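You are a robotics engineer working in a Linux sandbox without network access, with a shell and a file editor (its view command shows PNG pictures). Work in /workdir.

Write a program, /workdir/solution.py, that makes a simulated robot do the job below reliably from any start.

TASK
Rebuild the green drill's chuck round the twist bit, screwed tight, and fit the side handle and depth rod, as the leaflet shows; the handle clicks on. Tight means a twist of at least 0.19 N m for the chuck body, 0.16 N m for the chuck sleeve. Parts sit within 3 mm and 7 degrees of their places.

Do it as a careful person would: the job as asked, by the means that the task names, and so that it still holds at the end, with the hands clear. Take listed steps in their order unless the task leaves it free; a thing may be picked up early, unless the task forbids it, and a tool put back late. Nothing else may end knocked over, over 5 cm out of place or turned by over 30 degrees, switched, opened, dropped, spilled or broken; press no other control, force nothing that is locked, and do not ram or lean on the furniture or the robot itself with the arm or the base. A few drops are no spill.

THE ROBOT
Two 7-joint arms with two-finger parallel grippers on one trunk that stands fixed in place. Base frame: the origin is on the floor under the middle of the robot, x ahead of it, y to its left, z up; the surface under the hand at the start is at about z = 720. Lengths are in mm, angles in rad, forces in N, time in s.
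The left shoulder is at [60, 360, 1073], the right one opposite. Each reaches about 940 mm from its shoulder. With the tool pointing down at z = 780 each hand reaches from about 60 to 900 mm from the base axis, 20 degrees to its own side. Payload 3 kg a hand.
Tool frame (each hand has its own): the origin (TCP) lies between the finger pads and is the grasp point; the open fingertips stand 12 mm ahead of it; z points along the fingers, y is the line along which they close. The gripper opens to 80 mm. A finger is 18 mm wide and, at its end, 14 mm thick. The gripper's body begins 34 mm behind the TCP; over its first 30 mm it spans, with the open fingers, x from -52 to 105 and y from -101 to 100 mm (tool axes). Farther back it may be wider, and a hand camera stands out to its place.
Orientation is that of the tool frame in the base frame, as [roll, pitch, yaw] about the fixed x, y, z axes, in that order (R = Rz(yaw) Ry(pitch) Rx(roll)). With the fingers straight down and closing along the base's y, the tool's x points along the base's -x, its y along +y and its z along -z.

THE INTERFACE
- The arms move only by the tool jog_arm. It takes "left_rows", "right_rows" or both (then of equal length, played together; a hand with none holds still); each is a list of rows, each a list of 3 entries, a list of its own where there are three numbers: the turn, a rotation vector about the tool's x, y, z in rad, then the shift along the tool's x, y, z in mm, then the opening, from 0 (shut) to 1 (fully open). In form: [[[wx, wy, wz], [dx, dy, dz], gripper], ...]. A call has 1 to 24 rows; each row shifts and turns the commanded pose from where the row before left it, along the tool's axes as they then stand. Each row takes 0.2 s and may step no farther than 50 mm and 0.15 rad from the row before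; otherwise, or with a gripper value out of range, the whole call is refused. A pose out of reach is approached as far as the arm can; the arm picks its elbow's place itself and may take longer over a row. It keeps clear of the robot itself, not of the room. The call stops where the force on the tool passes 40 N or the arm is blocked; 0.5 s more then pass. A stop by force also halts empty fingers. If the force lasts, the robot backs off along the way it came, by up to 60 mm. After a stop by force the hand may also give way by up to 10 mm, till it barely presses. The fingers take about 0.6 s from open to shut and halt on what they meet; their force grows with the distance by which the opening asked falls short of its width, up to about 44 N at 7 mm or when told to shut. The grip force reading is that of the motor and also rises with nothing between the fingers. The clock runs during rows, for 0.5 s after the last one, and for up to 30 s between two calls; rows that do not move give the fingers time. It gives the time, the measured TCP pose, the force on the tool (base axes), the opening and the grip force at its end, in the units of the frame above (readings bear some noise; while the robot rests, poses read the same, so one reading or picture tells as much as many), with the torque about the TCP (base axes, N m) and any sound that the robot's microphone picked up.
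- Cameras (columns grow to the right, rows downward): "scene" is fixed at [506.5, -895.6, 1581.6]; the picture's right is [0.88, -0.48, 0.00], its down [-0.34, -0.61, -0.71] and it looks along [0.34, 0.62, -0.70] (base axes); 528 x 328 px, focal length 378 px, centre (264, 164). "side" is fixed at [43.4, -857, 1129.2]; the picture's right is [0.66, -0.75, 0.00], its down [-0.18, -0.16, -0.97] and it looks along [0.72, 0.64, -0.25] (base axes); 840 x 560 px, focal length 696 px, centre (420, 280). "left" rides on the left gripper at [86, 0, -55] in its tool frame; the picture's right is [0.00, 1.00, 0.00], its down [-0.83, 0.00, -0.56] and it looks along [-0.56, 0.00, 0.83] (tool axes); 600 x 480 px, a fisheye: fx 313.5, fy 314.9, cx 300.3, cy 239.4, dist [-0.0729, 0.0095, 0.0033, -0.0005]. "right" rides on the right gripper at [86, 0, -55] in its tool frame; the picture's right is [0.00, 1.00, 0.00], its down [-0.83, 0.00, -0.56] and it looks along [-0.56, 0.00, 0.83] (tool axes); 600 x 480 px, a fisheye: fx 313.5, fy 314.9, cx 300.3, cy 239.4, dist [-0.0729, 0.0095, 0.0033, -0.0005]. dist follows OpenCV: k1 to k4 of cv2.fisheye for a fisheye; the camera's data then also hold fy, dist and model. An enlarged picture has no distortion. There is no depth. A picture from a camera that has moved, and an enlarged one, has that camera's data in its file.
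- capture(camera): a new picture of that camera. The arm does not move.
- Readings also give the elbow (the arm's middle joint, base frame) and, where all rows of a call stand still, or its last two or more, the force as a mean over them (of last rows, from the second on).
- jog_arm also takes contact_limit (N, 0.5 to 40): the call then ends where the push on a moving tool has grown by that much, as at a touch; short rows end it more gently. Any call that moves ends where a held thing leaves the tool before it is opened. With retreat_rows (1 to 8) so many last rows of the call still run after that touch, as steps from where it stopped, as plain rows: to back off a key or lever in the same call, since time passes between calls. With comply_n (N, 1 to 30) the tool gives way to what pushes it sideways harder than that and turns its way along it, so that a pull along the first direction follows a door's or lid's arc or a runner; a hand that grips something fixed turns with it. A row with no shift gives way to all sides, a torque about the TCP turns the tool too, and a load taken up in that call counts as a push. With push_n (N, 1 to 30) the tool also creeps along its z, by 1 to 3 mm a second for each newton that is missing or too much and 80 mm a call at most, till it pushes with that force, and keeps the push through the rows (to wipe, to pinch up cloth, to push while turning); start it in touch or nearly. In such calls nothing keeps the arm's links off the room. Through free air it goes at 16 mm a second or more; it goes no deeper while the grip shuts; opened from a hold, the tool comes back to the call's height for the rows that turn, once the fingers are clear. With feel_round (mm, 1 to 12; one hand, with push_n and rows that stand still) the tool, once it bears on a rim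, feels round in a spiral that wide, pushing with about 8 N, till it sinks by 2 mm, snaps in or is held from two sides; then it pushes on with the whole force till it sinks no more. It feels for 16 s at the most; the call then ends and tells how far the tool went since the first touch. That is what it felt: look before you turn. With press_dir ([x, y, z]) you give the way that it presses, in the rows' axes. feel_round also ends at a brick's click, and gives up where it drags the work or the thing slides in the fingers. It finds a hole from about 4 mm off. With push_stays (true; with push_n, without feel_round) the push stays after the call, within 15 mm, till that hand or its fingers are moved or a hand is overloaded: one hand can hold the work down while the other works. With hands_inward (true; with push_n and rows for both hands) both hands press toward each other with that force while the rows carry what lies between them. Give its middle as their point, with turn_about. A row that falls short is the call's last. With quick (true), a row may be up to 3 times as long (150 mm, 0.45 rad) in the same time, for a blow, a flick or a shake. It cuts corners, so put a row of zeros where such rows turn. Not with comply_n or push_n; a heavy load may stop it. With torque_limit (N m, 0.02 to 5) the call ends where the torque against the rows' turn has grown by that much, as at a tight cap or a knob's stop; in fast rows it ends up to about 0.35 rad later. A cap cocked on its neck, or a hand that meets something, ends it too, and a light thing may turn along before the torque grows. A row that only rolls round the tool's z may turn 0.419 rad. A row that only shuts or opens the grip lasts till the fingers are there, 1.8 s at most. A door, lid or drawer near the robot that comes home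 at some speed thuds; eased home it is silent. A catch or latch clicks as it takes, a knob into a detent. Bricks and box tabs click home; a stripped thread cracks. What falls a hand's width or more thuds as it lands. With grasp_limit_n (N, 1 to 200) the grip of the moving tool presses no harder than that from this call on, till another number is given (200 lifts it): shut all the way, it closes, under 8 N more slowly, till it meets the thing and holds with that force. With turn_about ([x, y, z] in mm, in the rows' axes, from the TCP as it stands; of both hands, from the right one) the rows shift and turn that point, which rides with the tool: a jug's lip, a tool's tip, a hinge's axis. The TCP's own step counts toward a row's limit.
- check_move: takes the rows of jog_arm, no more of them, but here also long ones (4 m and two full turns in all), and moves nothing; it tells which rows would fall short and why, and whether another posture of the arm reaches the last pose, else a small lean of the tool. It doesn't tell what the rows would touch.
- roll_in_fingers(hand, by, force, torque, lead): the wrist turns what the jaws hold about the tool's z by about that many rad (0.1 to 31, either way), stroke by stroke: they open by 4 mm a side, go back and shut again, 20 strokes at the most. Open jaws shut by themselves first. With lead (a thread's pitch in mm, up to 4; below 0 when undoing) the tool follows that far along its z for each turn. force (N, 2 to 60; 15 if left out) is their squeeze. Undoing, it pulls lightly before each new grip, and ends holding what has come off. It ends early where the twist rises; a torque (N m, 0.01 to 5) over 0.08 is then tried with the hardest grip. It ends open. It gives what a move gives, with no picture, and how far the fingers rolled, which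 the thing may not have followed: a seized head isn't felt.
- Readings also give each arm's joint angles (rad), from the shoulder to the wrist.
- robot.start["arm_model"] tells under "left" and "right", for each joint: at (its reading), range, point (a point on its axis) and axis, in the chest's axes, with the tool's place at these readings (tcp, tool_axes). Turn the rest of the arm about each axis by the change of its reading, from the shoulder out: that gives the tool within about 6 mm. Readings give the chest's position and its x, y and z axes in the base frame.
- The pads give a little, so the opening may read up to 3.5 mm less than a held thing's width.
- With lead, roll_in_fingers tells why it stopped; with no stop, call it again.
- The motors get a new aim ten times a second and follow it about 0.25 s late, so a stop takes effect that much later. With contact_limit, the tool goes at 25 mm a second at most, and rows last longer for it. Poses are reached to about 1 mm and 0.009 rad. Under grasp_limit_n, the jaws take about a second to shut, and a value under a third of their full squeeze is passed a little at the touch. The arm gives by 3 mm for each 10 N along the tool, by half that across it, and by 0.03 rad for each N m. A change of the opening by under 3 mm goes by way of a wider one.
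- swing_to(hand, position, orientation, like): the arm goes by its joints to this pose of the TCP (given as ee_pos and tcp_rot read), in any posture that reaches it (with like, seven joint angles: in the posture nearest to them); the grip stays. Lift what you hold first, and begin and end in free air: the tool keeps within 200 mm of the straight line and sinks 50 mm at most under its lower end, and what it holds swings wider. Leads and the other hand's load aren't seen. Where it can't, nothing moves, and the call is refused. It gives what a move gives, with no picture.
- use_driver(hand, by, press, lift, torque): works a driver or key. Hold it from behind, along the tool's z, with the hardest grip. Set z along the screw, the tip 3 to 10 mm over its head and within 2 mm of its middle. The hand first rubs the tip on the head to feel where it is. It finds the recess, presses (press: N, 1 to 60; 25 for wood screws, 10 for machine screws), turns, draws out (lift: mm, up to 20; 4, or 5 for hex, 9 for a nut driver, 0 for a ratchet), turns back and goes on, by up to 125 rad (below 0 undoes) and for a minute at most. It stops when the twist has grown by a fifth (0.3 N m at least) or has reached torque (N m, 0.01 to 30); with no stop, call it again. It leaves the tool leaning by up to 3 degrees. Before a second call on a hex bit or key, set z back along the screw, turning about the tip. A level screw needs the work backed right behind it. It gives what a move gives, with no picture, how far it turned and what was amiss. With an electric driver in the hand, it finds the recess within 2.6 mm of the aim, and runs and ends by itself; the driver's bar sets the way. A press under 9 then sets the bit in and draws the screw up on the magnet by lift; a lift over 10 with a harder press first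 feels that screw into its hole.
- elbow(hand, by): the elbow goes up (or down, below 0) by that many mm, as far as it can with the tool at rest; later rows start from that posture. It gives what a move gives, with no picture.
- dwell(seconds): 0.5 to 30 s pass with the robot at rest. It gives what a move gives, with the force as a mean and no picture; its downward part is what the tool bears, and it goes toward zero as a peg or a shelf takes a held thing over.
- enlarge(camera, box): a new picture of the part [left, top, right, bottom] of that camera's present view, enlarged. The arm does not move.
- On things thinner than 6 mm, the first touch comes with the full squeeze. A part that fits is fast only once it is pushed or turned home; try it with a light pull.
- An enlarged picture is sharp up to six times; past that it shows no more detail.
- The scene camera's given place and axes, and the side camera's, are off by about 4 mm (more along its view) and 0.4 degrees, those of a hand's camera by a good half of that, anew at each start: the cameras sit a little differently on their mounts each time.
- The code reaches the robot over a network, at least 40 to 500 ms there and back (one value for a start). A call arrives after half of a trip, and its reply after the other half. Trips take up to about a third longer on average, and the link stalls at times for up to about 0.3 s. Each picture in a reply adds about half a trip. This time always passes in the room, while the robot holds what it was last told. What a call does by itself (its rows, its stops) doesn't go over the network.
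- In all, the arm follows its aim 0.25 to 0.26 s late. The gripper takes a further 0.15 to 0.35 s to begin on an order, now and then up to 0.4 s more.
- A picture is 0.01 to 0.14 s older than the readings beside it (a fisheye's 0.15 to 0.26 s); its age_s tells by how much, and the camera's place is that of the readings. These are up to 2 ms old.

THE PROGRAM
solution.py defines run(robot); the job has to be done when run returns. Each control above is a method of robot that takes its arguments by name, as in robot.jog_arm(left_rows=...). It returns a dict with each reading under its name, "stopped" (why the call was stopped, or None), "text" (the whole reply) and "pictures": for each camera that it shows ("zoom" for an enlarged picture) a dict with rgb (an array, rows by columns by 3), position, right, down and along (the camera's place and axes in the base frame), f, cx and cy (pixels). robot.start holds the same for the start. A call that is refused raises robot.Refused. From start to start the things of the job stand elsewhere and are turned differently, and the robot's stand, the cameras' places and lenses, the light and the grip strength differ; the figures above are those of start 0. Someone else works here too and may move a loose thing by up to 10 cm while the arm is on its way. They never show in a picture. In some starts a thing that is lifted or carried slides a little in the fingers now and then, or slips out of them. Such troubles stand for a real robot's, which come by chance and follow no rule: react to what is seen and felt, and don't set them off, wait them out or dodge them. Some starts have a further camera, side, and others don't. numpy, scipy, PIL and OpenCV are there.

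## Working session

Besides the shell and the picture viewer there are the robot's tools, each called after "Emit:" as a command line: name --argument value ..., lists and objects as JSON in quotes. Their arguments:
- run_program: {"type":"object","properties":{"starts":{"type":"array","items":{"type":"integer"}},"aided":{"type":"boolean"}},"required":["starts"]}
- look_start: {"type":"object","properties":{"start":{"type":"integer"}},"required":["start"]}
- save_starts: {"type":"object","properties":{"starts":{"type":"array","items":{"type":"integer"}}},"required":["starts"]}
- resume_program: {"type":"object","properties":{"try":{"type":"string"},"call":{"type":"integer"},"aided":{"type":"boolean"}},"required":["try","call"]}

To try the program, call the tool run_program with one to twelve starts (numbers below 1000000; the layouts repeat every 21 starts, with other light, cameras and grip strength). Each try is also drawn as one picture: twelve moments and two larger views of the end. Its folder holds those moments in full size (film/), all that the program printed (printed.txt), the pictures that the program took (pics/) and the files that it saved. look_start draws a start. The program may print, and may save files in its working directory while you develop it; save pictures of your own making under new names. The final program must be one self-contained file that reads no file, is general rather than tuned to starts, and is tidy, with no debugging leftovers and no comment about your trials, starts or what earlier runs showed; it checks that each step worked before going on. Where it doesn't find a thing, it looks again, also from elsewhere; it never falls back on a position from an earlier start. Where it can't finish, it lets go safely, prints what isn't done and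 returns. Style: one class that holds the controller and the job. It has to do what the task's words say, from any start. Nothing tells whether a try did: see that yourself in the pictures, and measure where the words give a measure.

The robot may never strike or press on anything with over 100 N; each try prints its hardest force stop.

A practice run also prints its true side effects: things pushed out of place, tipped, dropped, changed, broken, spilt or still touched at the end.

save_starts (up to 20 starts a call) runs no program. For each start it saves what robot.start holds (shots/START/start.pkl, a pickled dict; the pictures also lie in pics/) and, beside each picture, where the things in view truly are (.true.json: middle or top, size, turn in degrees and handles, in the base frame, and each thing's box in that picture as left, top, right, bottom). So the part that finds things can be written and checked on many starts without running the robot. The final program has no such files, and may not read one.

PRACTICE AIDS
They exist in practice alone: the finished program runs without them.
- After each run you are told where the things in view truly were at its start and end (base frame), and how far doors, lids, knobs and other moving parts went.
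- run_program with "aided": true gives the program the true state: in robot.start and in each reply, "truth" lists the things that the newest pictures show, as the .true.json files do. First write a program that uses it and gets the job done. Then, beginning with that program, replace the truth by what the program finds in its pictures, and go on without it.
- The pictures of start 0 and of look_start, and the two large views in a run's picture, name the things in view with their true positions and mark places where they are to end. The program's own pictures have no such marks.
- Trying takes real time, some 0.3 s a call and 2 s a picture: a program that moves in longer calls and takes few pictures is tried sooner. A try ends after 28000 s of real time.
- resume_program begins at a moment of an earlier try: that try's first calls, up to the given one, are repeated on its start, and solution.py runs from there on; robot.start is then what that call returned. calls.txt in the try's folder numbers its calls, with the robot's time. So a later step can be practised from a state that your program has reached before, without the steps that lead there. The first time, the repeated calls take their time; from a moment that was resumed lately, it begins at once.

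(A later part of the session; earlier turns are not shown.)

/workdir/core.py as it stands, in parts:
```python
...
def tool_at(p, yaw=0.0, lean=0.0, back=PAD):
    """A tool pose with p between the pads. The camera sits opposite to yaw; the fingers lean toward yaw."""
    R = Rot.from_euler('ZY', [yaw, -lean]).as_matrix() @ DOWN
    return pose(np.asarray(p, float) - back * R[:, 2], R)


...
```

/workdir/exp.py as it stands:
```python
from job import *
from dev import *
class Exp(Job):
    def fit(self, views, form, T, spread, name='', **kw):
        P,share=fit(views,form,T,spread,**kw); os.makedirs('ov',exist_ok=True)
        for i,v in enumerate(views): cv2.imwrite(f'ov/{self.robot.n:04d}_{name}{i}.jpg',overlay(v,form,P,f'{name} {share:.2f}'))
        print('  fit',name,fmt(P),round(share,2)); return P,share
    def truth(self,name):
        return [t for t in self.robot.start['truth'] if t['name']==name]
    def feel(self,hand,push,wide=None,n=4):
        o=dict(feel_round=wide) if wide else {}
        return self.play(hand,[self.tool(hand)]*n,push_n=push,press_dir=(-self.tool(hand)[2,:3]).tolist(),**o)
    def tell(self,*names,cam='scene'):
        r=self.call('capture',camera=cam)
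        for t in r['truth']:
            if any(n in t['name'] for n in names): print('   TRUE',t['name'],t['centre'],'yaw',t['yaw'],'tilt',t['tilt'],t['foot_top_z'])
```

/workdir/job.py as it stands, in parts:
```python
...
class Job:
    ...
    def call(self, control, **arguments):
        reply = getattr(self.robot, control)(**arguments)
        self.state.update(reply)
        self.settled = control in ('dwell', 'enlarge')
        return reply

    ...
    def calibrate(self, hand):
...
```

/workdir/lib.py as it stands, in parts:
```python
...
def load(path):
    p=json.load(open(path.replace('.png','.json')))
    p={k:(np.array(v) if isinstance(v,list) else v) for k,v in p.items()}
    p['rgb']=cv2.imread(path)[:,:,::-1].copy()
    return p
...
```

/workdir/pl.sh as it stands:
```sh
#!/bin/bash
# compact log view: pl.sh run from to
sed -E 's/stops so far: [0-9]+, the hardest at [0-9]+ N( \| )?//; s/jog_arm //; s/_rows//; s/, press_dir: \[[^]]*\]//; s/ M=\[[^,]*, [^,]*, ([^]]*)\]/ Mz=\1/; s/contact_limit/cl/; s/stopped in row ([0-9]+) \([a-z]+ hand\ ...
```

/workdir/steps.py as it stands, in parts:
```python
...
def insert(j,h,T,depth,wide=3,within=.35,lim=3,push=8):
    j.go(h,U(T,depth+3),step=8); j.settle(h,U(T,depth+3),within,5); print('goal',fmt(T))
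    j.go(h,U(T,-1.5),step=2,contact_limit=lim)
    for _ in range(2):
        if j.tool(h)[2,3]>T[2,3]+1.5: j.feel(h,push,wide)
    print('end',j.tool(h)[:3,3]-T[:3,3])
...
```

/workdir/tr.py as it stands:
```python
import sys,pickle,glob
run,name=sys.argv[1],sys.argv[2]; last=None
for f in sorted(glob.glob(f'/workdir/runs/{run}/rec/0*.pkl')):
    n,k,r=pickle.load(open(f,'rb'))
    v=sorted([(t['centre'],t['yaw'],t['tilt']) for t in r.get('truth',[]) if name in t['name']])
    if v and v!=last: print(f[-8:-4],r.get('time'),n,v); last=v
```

View /workdir/tmp/m.png

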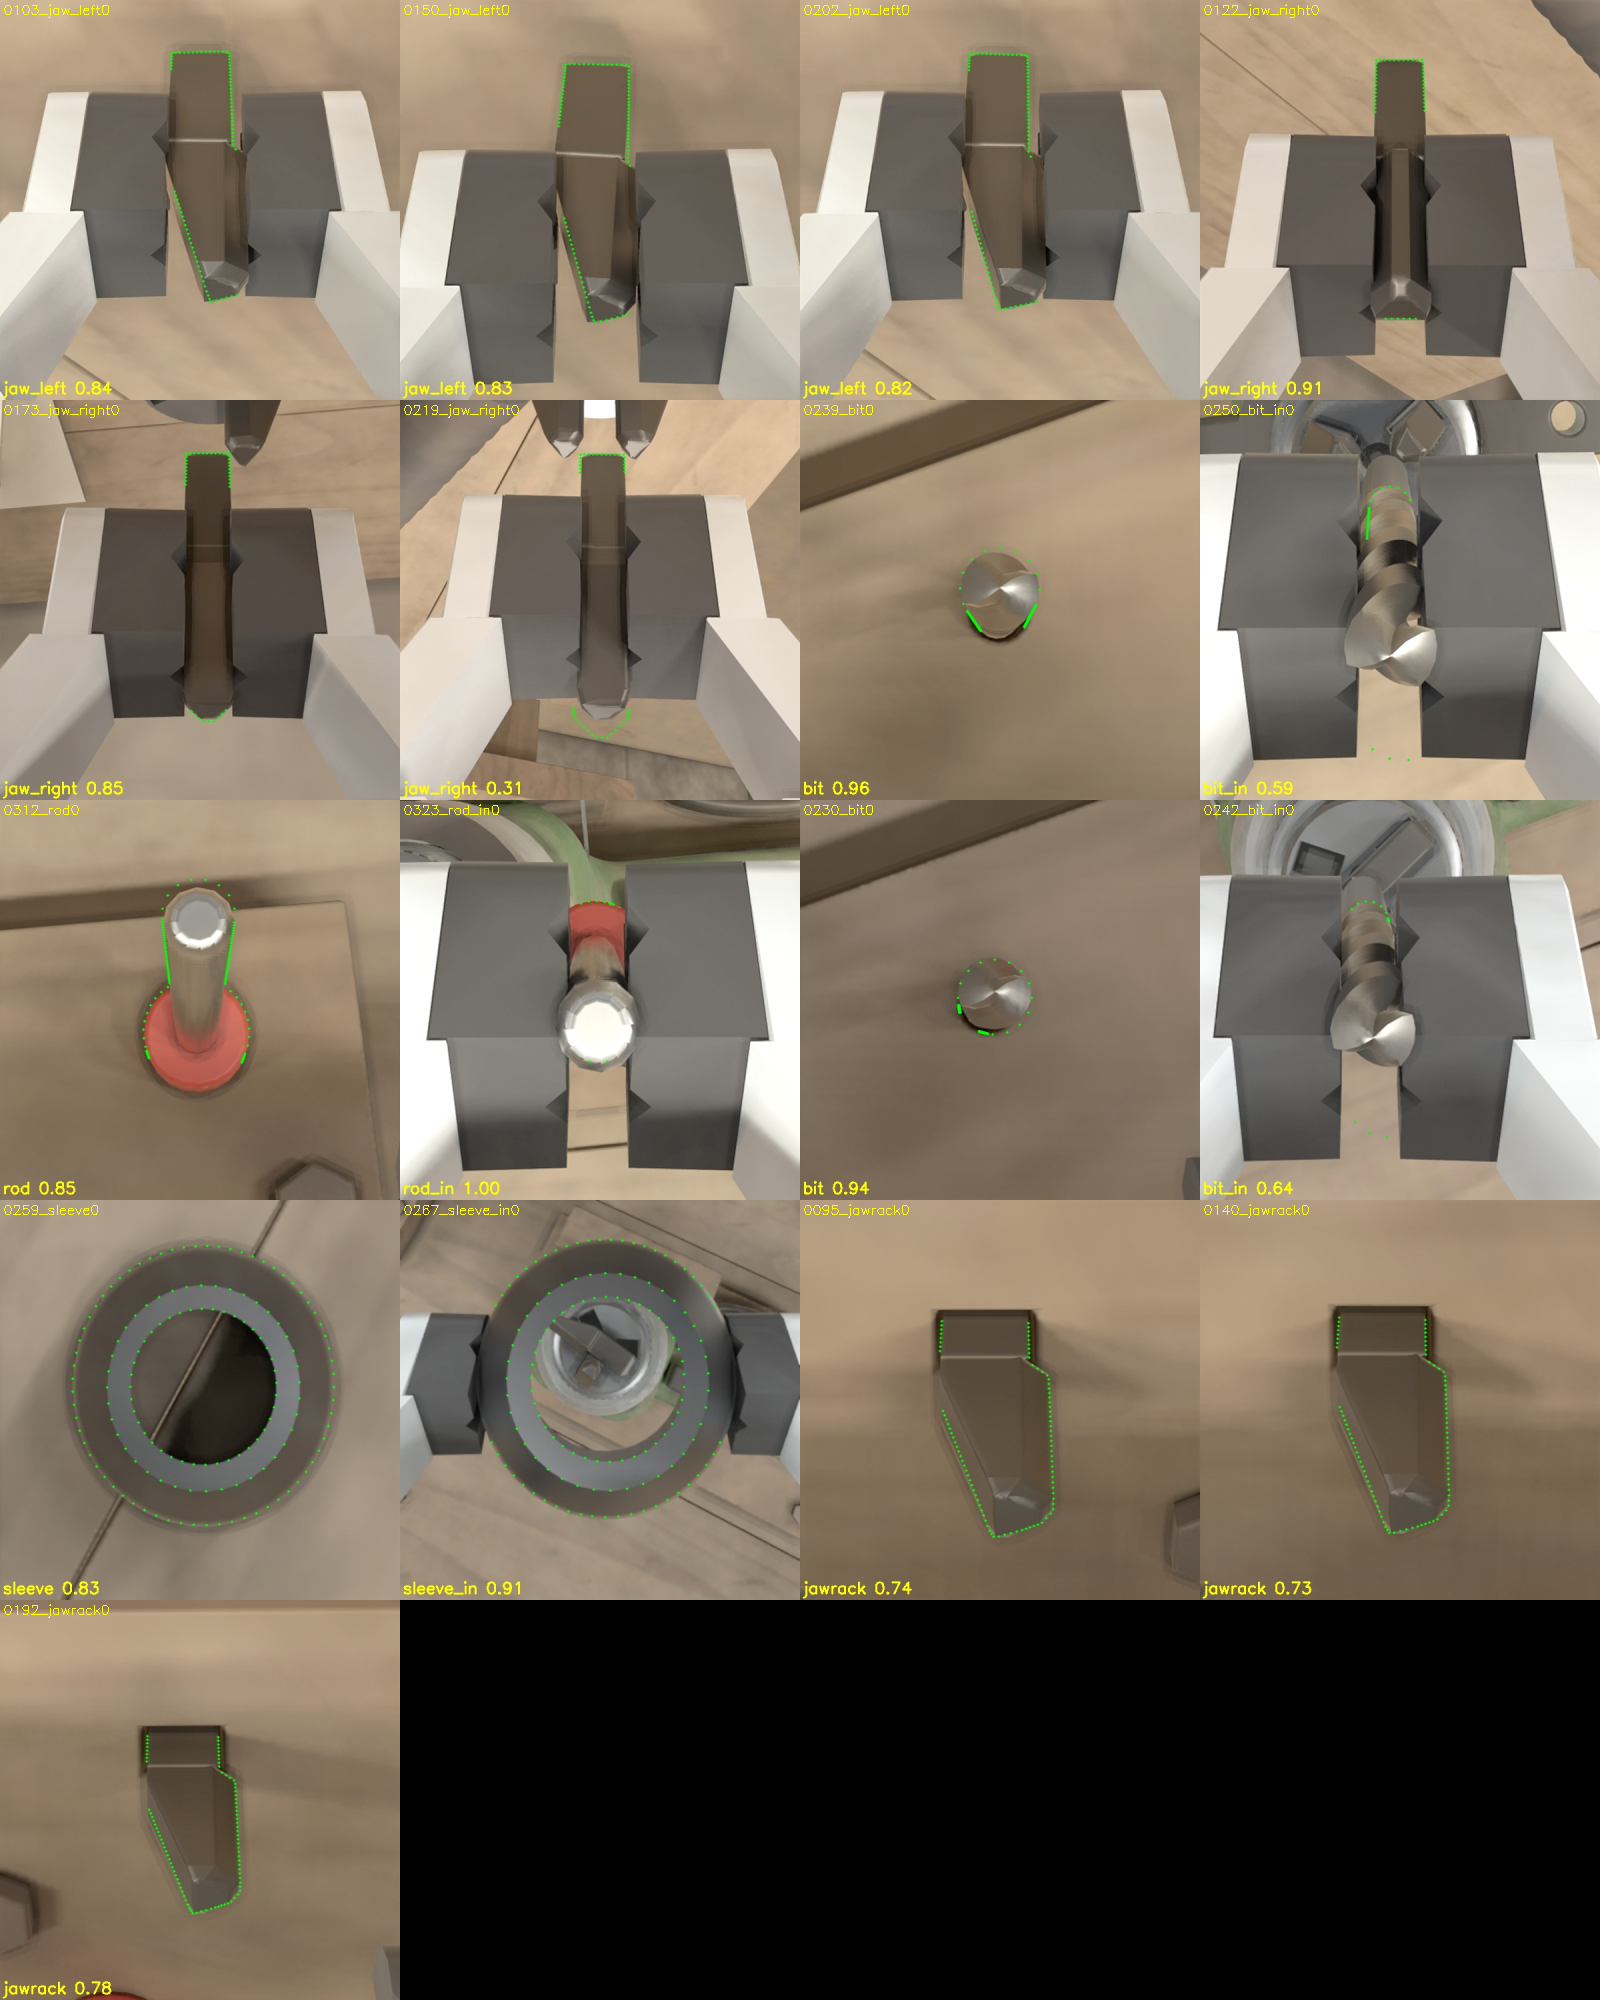

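```bash
cd /workdir; ./pl.sh 012_start0 331 362 210 | grep -v -E 'TRUE chuck jaw|\{right 5\}|\{right 9\}' | head -22; python3 tr.py 012_start0 sleeve | tail -32 | awk '{printf "%s ", $0; if (NR%2==0) print ""}'; echo; python3 tr.py 012_start21 sleeve; python3 - <<'E'
import pickle
s=pickle.load(open('/workdir/runs/012_start21/rec/start.pkl','rb'))
for t in s['truth']: print(t)
import json,glob
for n in (3,14):
  for f in glob.glob(f'/workdir/shots/{n}/pics/*scene*.true.json'):
    for t in json.load(open(f)):
        if 'leaf' in t['name']: print(t)
E
```

```text
#337 t=677.4 {right 8, torque_limit: 0.25} p=[775.1, -125.9, 974.3] F=[-1.0, -4.2, -2.7] Mz=-0.02 w=41.9 
#339 t=682.1 {right 8} p=[776.8, -126.5, 979.3] F=[-0.4, 1.0, 0.5] Mz=-0.02 w=56.1 
#341 t=686.5 {right 8, torque_limit: 0.25} p=[778.3, -128.3, 976.8] F=[14.1, -4.4, 6.3] Mz=0.0 w=42.0 
   TRUE chuck sleeve [780.0, -130.0, 974.0] yaw 120.0 tilt 0 [956.0, 992.0]
#344 t=691.6 {right 8} p=[770.9, -128.4, 972.8] F=[0.5, -0.4, 0.1] Mz=0.0 w=56.0 
#346 t=695.9 {right 8, torque_limit: 0.25} p=[774.1, -124.9, 972.7] F=[-8.4, -7.5, -2.0] Mz=0.26 w=42.1 
#348 t=701.5 {right 8} p=[776.6, -126.6, 976.2] F=[1.3, 0.7, 0.7] Mz=-0.02 w=56.0 
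#350 t=704.6 {right 8, torque_limit: 0.25} p=[778.9, -130.1, 975.7] F=[4.3, -6.9, 1.1] Mz=-0.15 w=42.1 STOP2: the torque grew by the amount asked; the commanded pose is now the measured one
   TRUE chuck sleeve [780.0, -130.0, 974.0] yaw 63.0 tilt 0 [955.0, 992.0]
#352 t=706.2 dwell {seconds: 0.6} p=[778.9, -130.2, 975.7] F=[3.7, -0.9, 0.3] Mz=-0.27 w=41.6 
   TRUE lacing twist bit [690.0, -30.0, 723.0] yaw -151.0 tilt 90 [719.0, 727.0]
   TRUE chuck sleeve [780.0, -130.0, 974.0] yaw 63.0 tilt 0 [956.0, 992.0]
#357 t=716.8 {right 24} p=[559.5, -308.4, 1029.3] F=[-0.2, 0.8, -0.5] Mz=0.01 w=69.8 
#358 t=719.7 {right 11} p=[478.7, -380.4, 1036.4] F=[-0.5, 0.5, 0.6] Mz=0.02 w=69.8 
#359 t=721.8 {left 5} p=[480.2, 381.1, 1033.9] F=[-0.7, 0.6, -0.5] Mz=0.01 w=30.0 
#360 t=727.2 {left 24} p=[661.7, 184.4, 1000.8] F=[0.4, 0.3, -0.4] Mz=0.0 w=30.0 
#361 t=730.3 {left 12} p=[792.9, 69.8, 862.8] F=[-0.5, -0.3, 0.7] Mz=-0.01 w=30.0 
  fit rod [825.19  69.98 724.99] rv[-0.22  0.4   0.  ] 0.79
#365 t=734.5 {left 3, cl: 5} p=[824.7, 71.9, 837.7] F=[0.0, -0.4, -0.6] Mz=-0.01 w=30.0 
#366 t=736.6 {left 5, grasp_limit_n: 200} p=[824.7, 71.9, 837.6] F=[-0.6, -0.4, 0.0] Mz=0.0 w=5.4 
#367 t=738.7 {left 7} p=[824.2, 73.9, 871.8] F=[-0.1, 0.6, -0.8] Mz=0.04 w=5.4 
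0272 522.7 jog_arm [([781.0, -128.0, 999.0], 64.0, 0)] 0273 None capture [([781.0, -129.0, 1000.0], 64.0, 0)] 
0274 532.5 jog_arm [([780.0, -130.0, 978.0], 63.0, 0)] 0276 535.1 jog_arm [([780.0, -130.0, 978.0], -1.0, 0)] 
0280 541.8 jog_arm [([780.0, -130.0, 978.0], 0.0, 0)] 0281 544.2 jog_arm [([780.0, -130.0, 977.0], -64.0, 0)] 
0282 546.7 jog_arm [([780.0, -130.0, 977.0], -65.0, 0)] 0285 554.2 jog_arm [([780.0, -130.0, 977.0], -128.0, 0)] 
0286 557.4 jog_arm [([780.0, -130.0, 977.0], -129.0, 0)] 0289 565.0 jog_arm [([780.0, -130.0, 977.0], 167.0, 0)] 
0294 576.1 jog_arm [([780.0, -130.0, 977.0], 103.0, 0)] 0298 585.5 jog_arm [([780.0, -130.0, 976.0], 40.0, 0)] 
0302 595.3 jog_arm [([780.0, -130.0, 976.0], -24.0, 0)] 0306 603.2 jog_arm [([780.0, -130.0, 976.0], -25.0, 0)] 
0307 605.5 jog_arm [([780.0, -130.0, 976.0], -88.0, 0)] 0311 616.2 jog_arm [([780.0, -130.0, 976.0], -152.0, 0)] 
0315 626.1 jog_arm [([780.0, -130.0, 975.0], 144.0, 0)] 0319 634.0 jog_arm [([780.0, -130.0, 975.0], 143.0, 0)] 
0320 636.3 jog_arm [([780.0, -130.0, 975.0], 79.0, 0)] 0324 646.4 jog_arm [([780.0, -130.0, 975.0], 15.0, 0)] 
0327 654.2 jog_arm [([780.0, -130.0, 975.0], 14.0, 0)] 0328 656.5 jog_arm [([780.0, -130.0, 975.0], -49.0, 0)] 
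0332 665.0 jog_arm [([780.0, -130.0, 975.0], -50.0, 0)] 0333 667.3 jog_arm [([780.0, -130.0, 974.0], -114.0, 0)] 
0335 673.0 jog_arm [([780.0, -130.0, 974.0], -112.0, 0)] 0336 675.1 jog_arm [([780.0, -130.0, 974.0], -113.0, 0)] 
0337 677.4 jog_arm [([780.0, -130.0, 974.0], -177.0, 0)] 0341 686.5 jog_arm [([780.0, -130.0, 974.0], 120.0, 0)] 
0344 691.6 jog_arm [([780.0, -130.0, 974.0], 121.0, 0)] 0345 693.7 jog_arm [([780.0, -130.0, 974.0], 120.0, 0)] 
0346 695.9 jog_arm [([780.0, -130.0, 973.0], 57.0, 0)] 0350 704.6 jog_arm [([780.0, -130.0, 974.0], 63.0, 0)] 

0001 1.9 jog_arm [([703.0, -510.0, 738.0], -21.0, 0)]
0280 535.1 jog_arm [([702.0, -510.0, 738.0], -21.0, 0)]
0281 537.2 jog_arm [([712.0, -500.0, 738.0], -24.0, 0)]
{'name': 'chuck jaw', 'centre': [775.0, 181.0, 761.0], 'size': [10.0, 6.0, 32.0], 'yaw': -90.0, 'tilt': 0, 'foot_top_z': [745.0, 777.0]}
{'name': 'chuck jaw', 'centre': [775.0, 131.0, 761.0], 'size': [10.0, 6.0, 32.0], 'yaw': -90.0, 'tilt': 0, 'foot_top_z': [745.0, 777.0]}
{'name': 'chuck jaw', 'centre': [775.0, 81.0, 761.0], 'size': [10.0, 6.0, 32.0], 'yaw': -90.0, 'tilt': 0, 'foot_top_z': [745.0, 777.0]}
{'name': 'lacing twist bit', 'centre': [825.0, 130.0, 772.0], 'size': [6.0, 6.0, 93.0], 'yaw': -90.0, 'tilt': 0, 'foot_top_z': [726.0, 819.0]}
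{'name': 'depth rod', 'centre': [825.0, 70.0, 787.0], 'size': [15.0, 15.0, 125.0], 'yaw': -90.0, 'tilt': 0, 'foot_top_z': [725.0, 850.0]}
{'name': 'side handle', 'centre': [673.0, -37.0, 735.0], 'size': [186.0, 58.0, 30.0], 'yaw': -134.0, 'tilt': 0, 'foot_top_z': [720.0, 750.0]}
{'name': 'chuck body', 'centre': [820.0, -442.0, 736.0], 'size': [39.0, 39.0, 33.0], 'yaw': 166.0, 'tilt': 0, 'foot_top_z': [720.0, 753.0]}
{'name': 'chuck sleeve', 'centre': [703.0, -510.0, 738.0], 'size': [43.0, 43.0, 36.0], 'yaw': -21.0, 'tilt': 0, 'foot_top_z': [720.0, 756.0]}
{'name': 'spare burr', 'centre': [825.0, 190.0, 756.0], 'size': [6.0, 6.0, 60.0], 'yaw': -90.0, 'tilt': 0, 'foot_top_z': [726.0, 786.0]}Traceback (most recent call last):
  File "<stdin>", line 8, in <module>
TypeError: string indices must be integers, not 'str'
```

```bash
cd /workdir
cat > solution.py <<'E'
import sys; sys.path.insert(0,'/workdir')
from steps import *
def run(robot):
    j=Exp(Rec(robot))
    j.calibrate('right'); j.calibrate('left')
    def both(R,L):
        j.go('right',R); j.go('left',L); j.call('dwell',seconds=.5)
        for h in SIDE: j.call('capture',camera=h)
    j.opening={h:0. for h in SIDE}
    both(tool_at((540,-330,1060)),tool_at((540,220,1060)))
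    j.call('capture',camera='scene')
    both(tool_at((640,-480,1040),20*DEG,-12*DEG),tool_at((660,120,1040),0,-12*DEG))
    j.call('jog_arm',right_rows=[[[0,0,0],[0,0,0],1]])
    j.call('jog_arm',right_rows=[[[0,0,0],[0,0,0],0.5]])
    j.call('jog_arm',right_rows=[[[0,0,0],[0,0,0],0.3]])
    if 'side' in robot.start['pictures']:
        for yaw in (45,135):
            T=tool_at((480,-430,960),yaw*DEG)
            j.call('swing_to',hand='right',position=T[:3,3].tolist(),orientation=Rot.from_matrix(T[:3,:3]).as_euler('xyz').tolist(),like=[0,0,0,2.1,0,1,-yaw*DEG])
            print(j.state['right_joint angles'])
            j.call('dwell',seconds=.5); j.call('capture',camera='side')
    pickle.dump(j.mount,open('mount.pkl','wb'))
E
```

```text
(no output)
```

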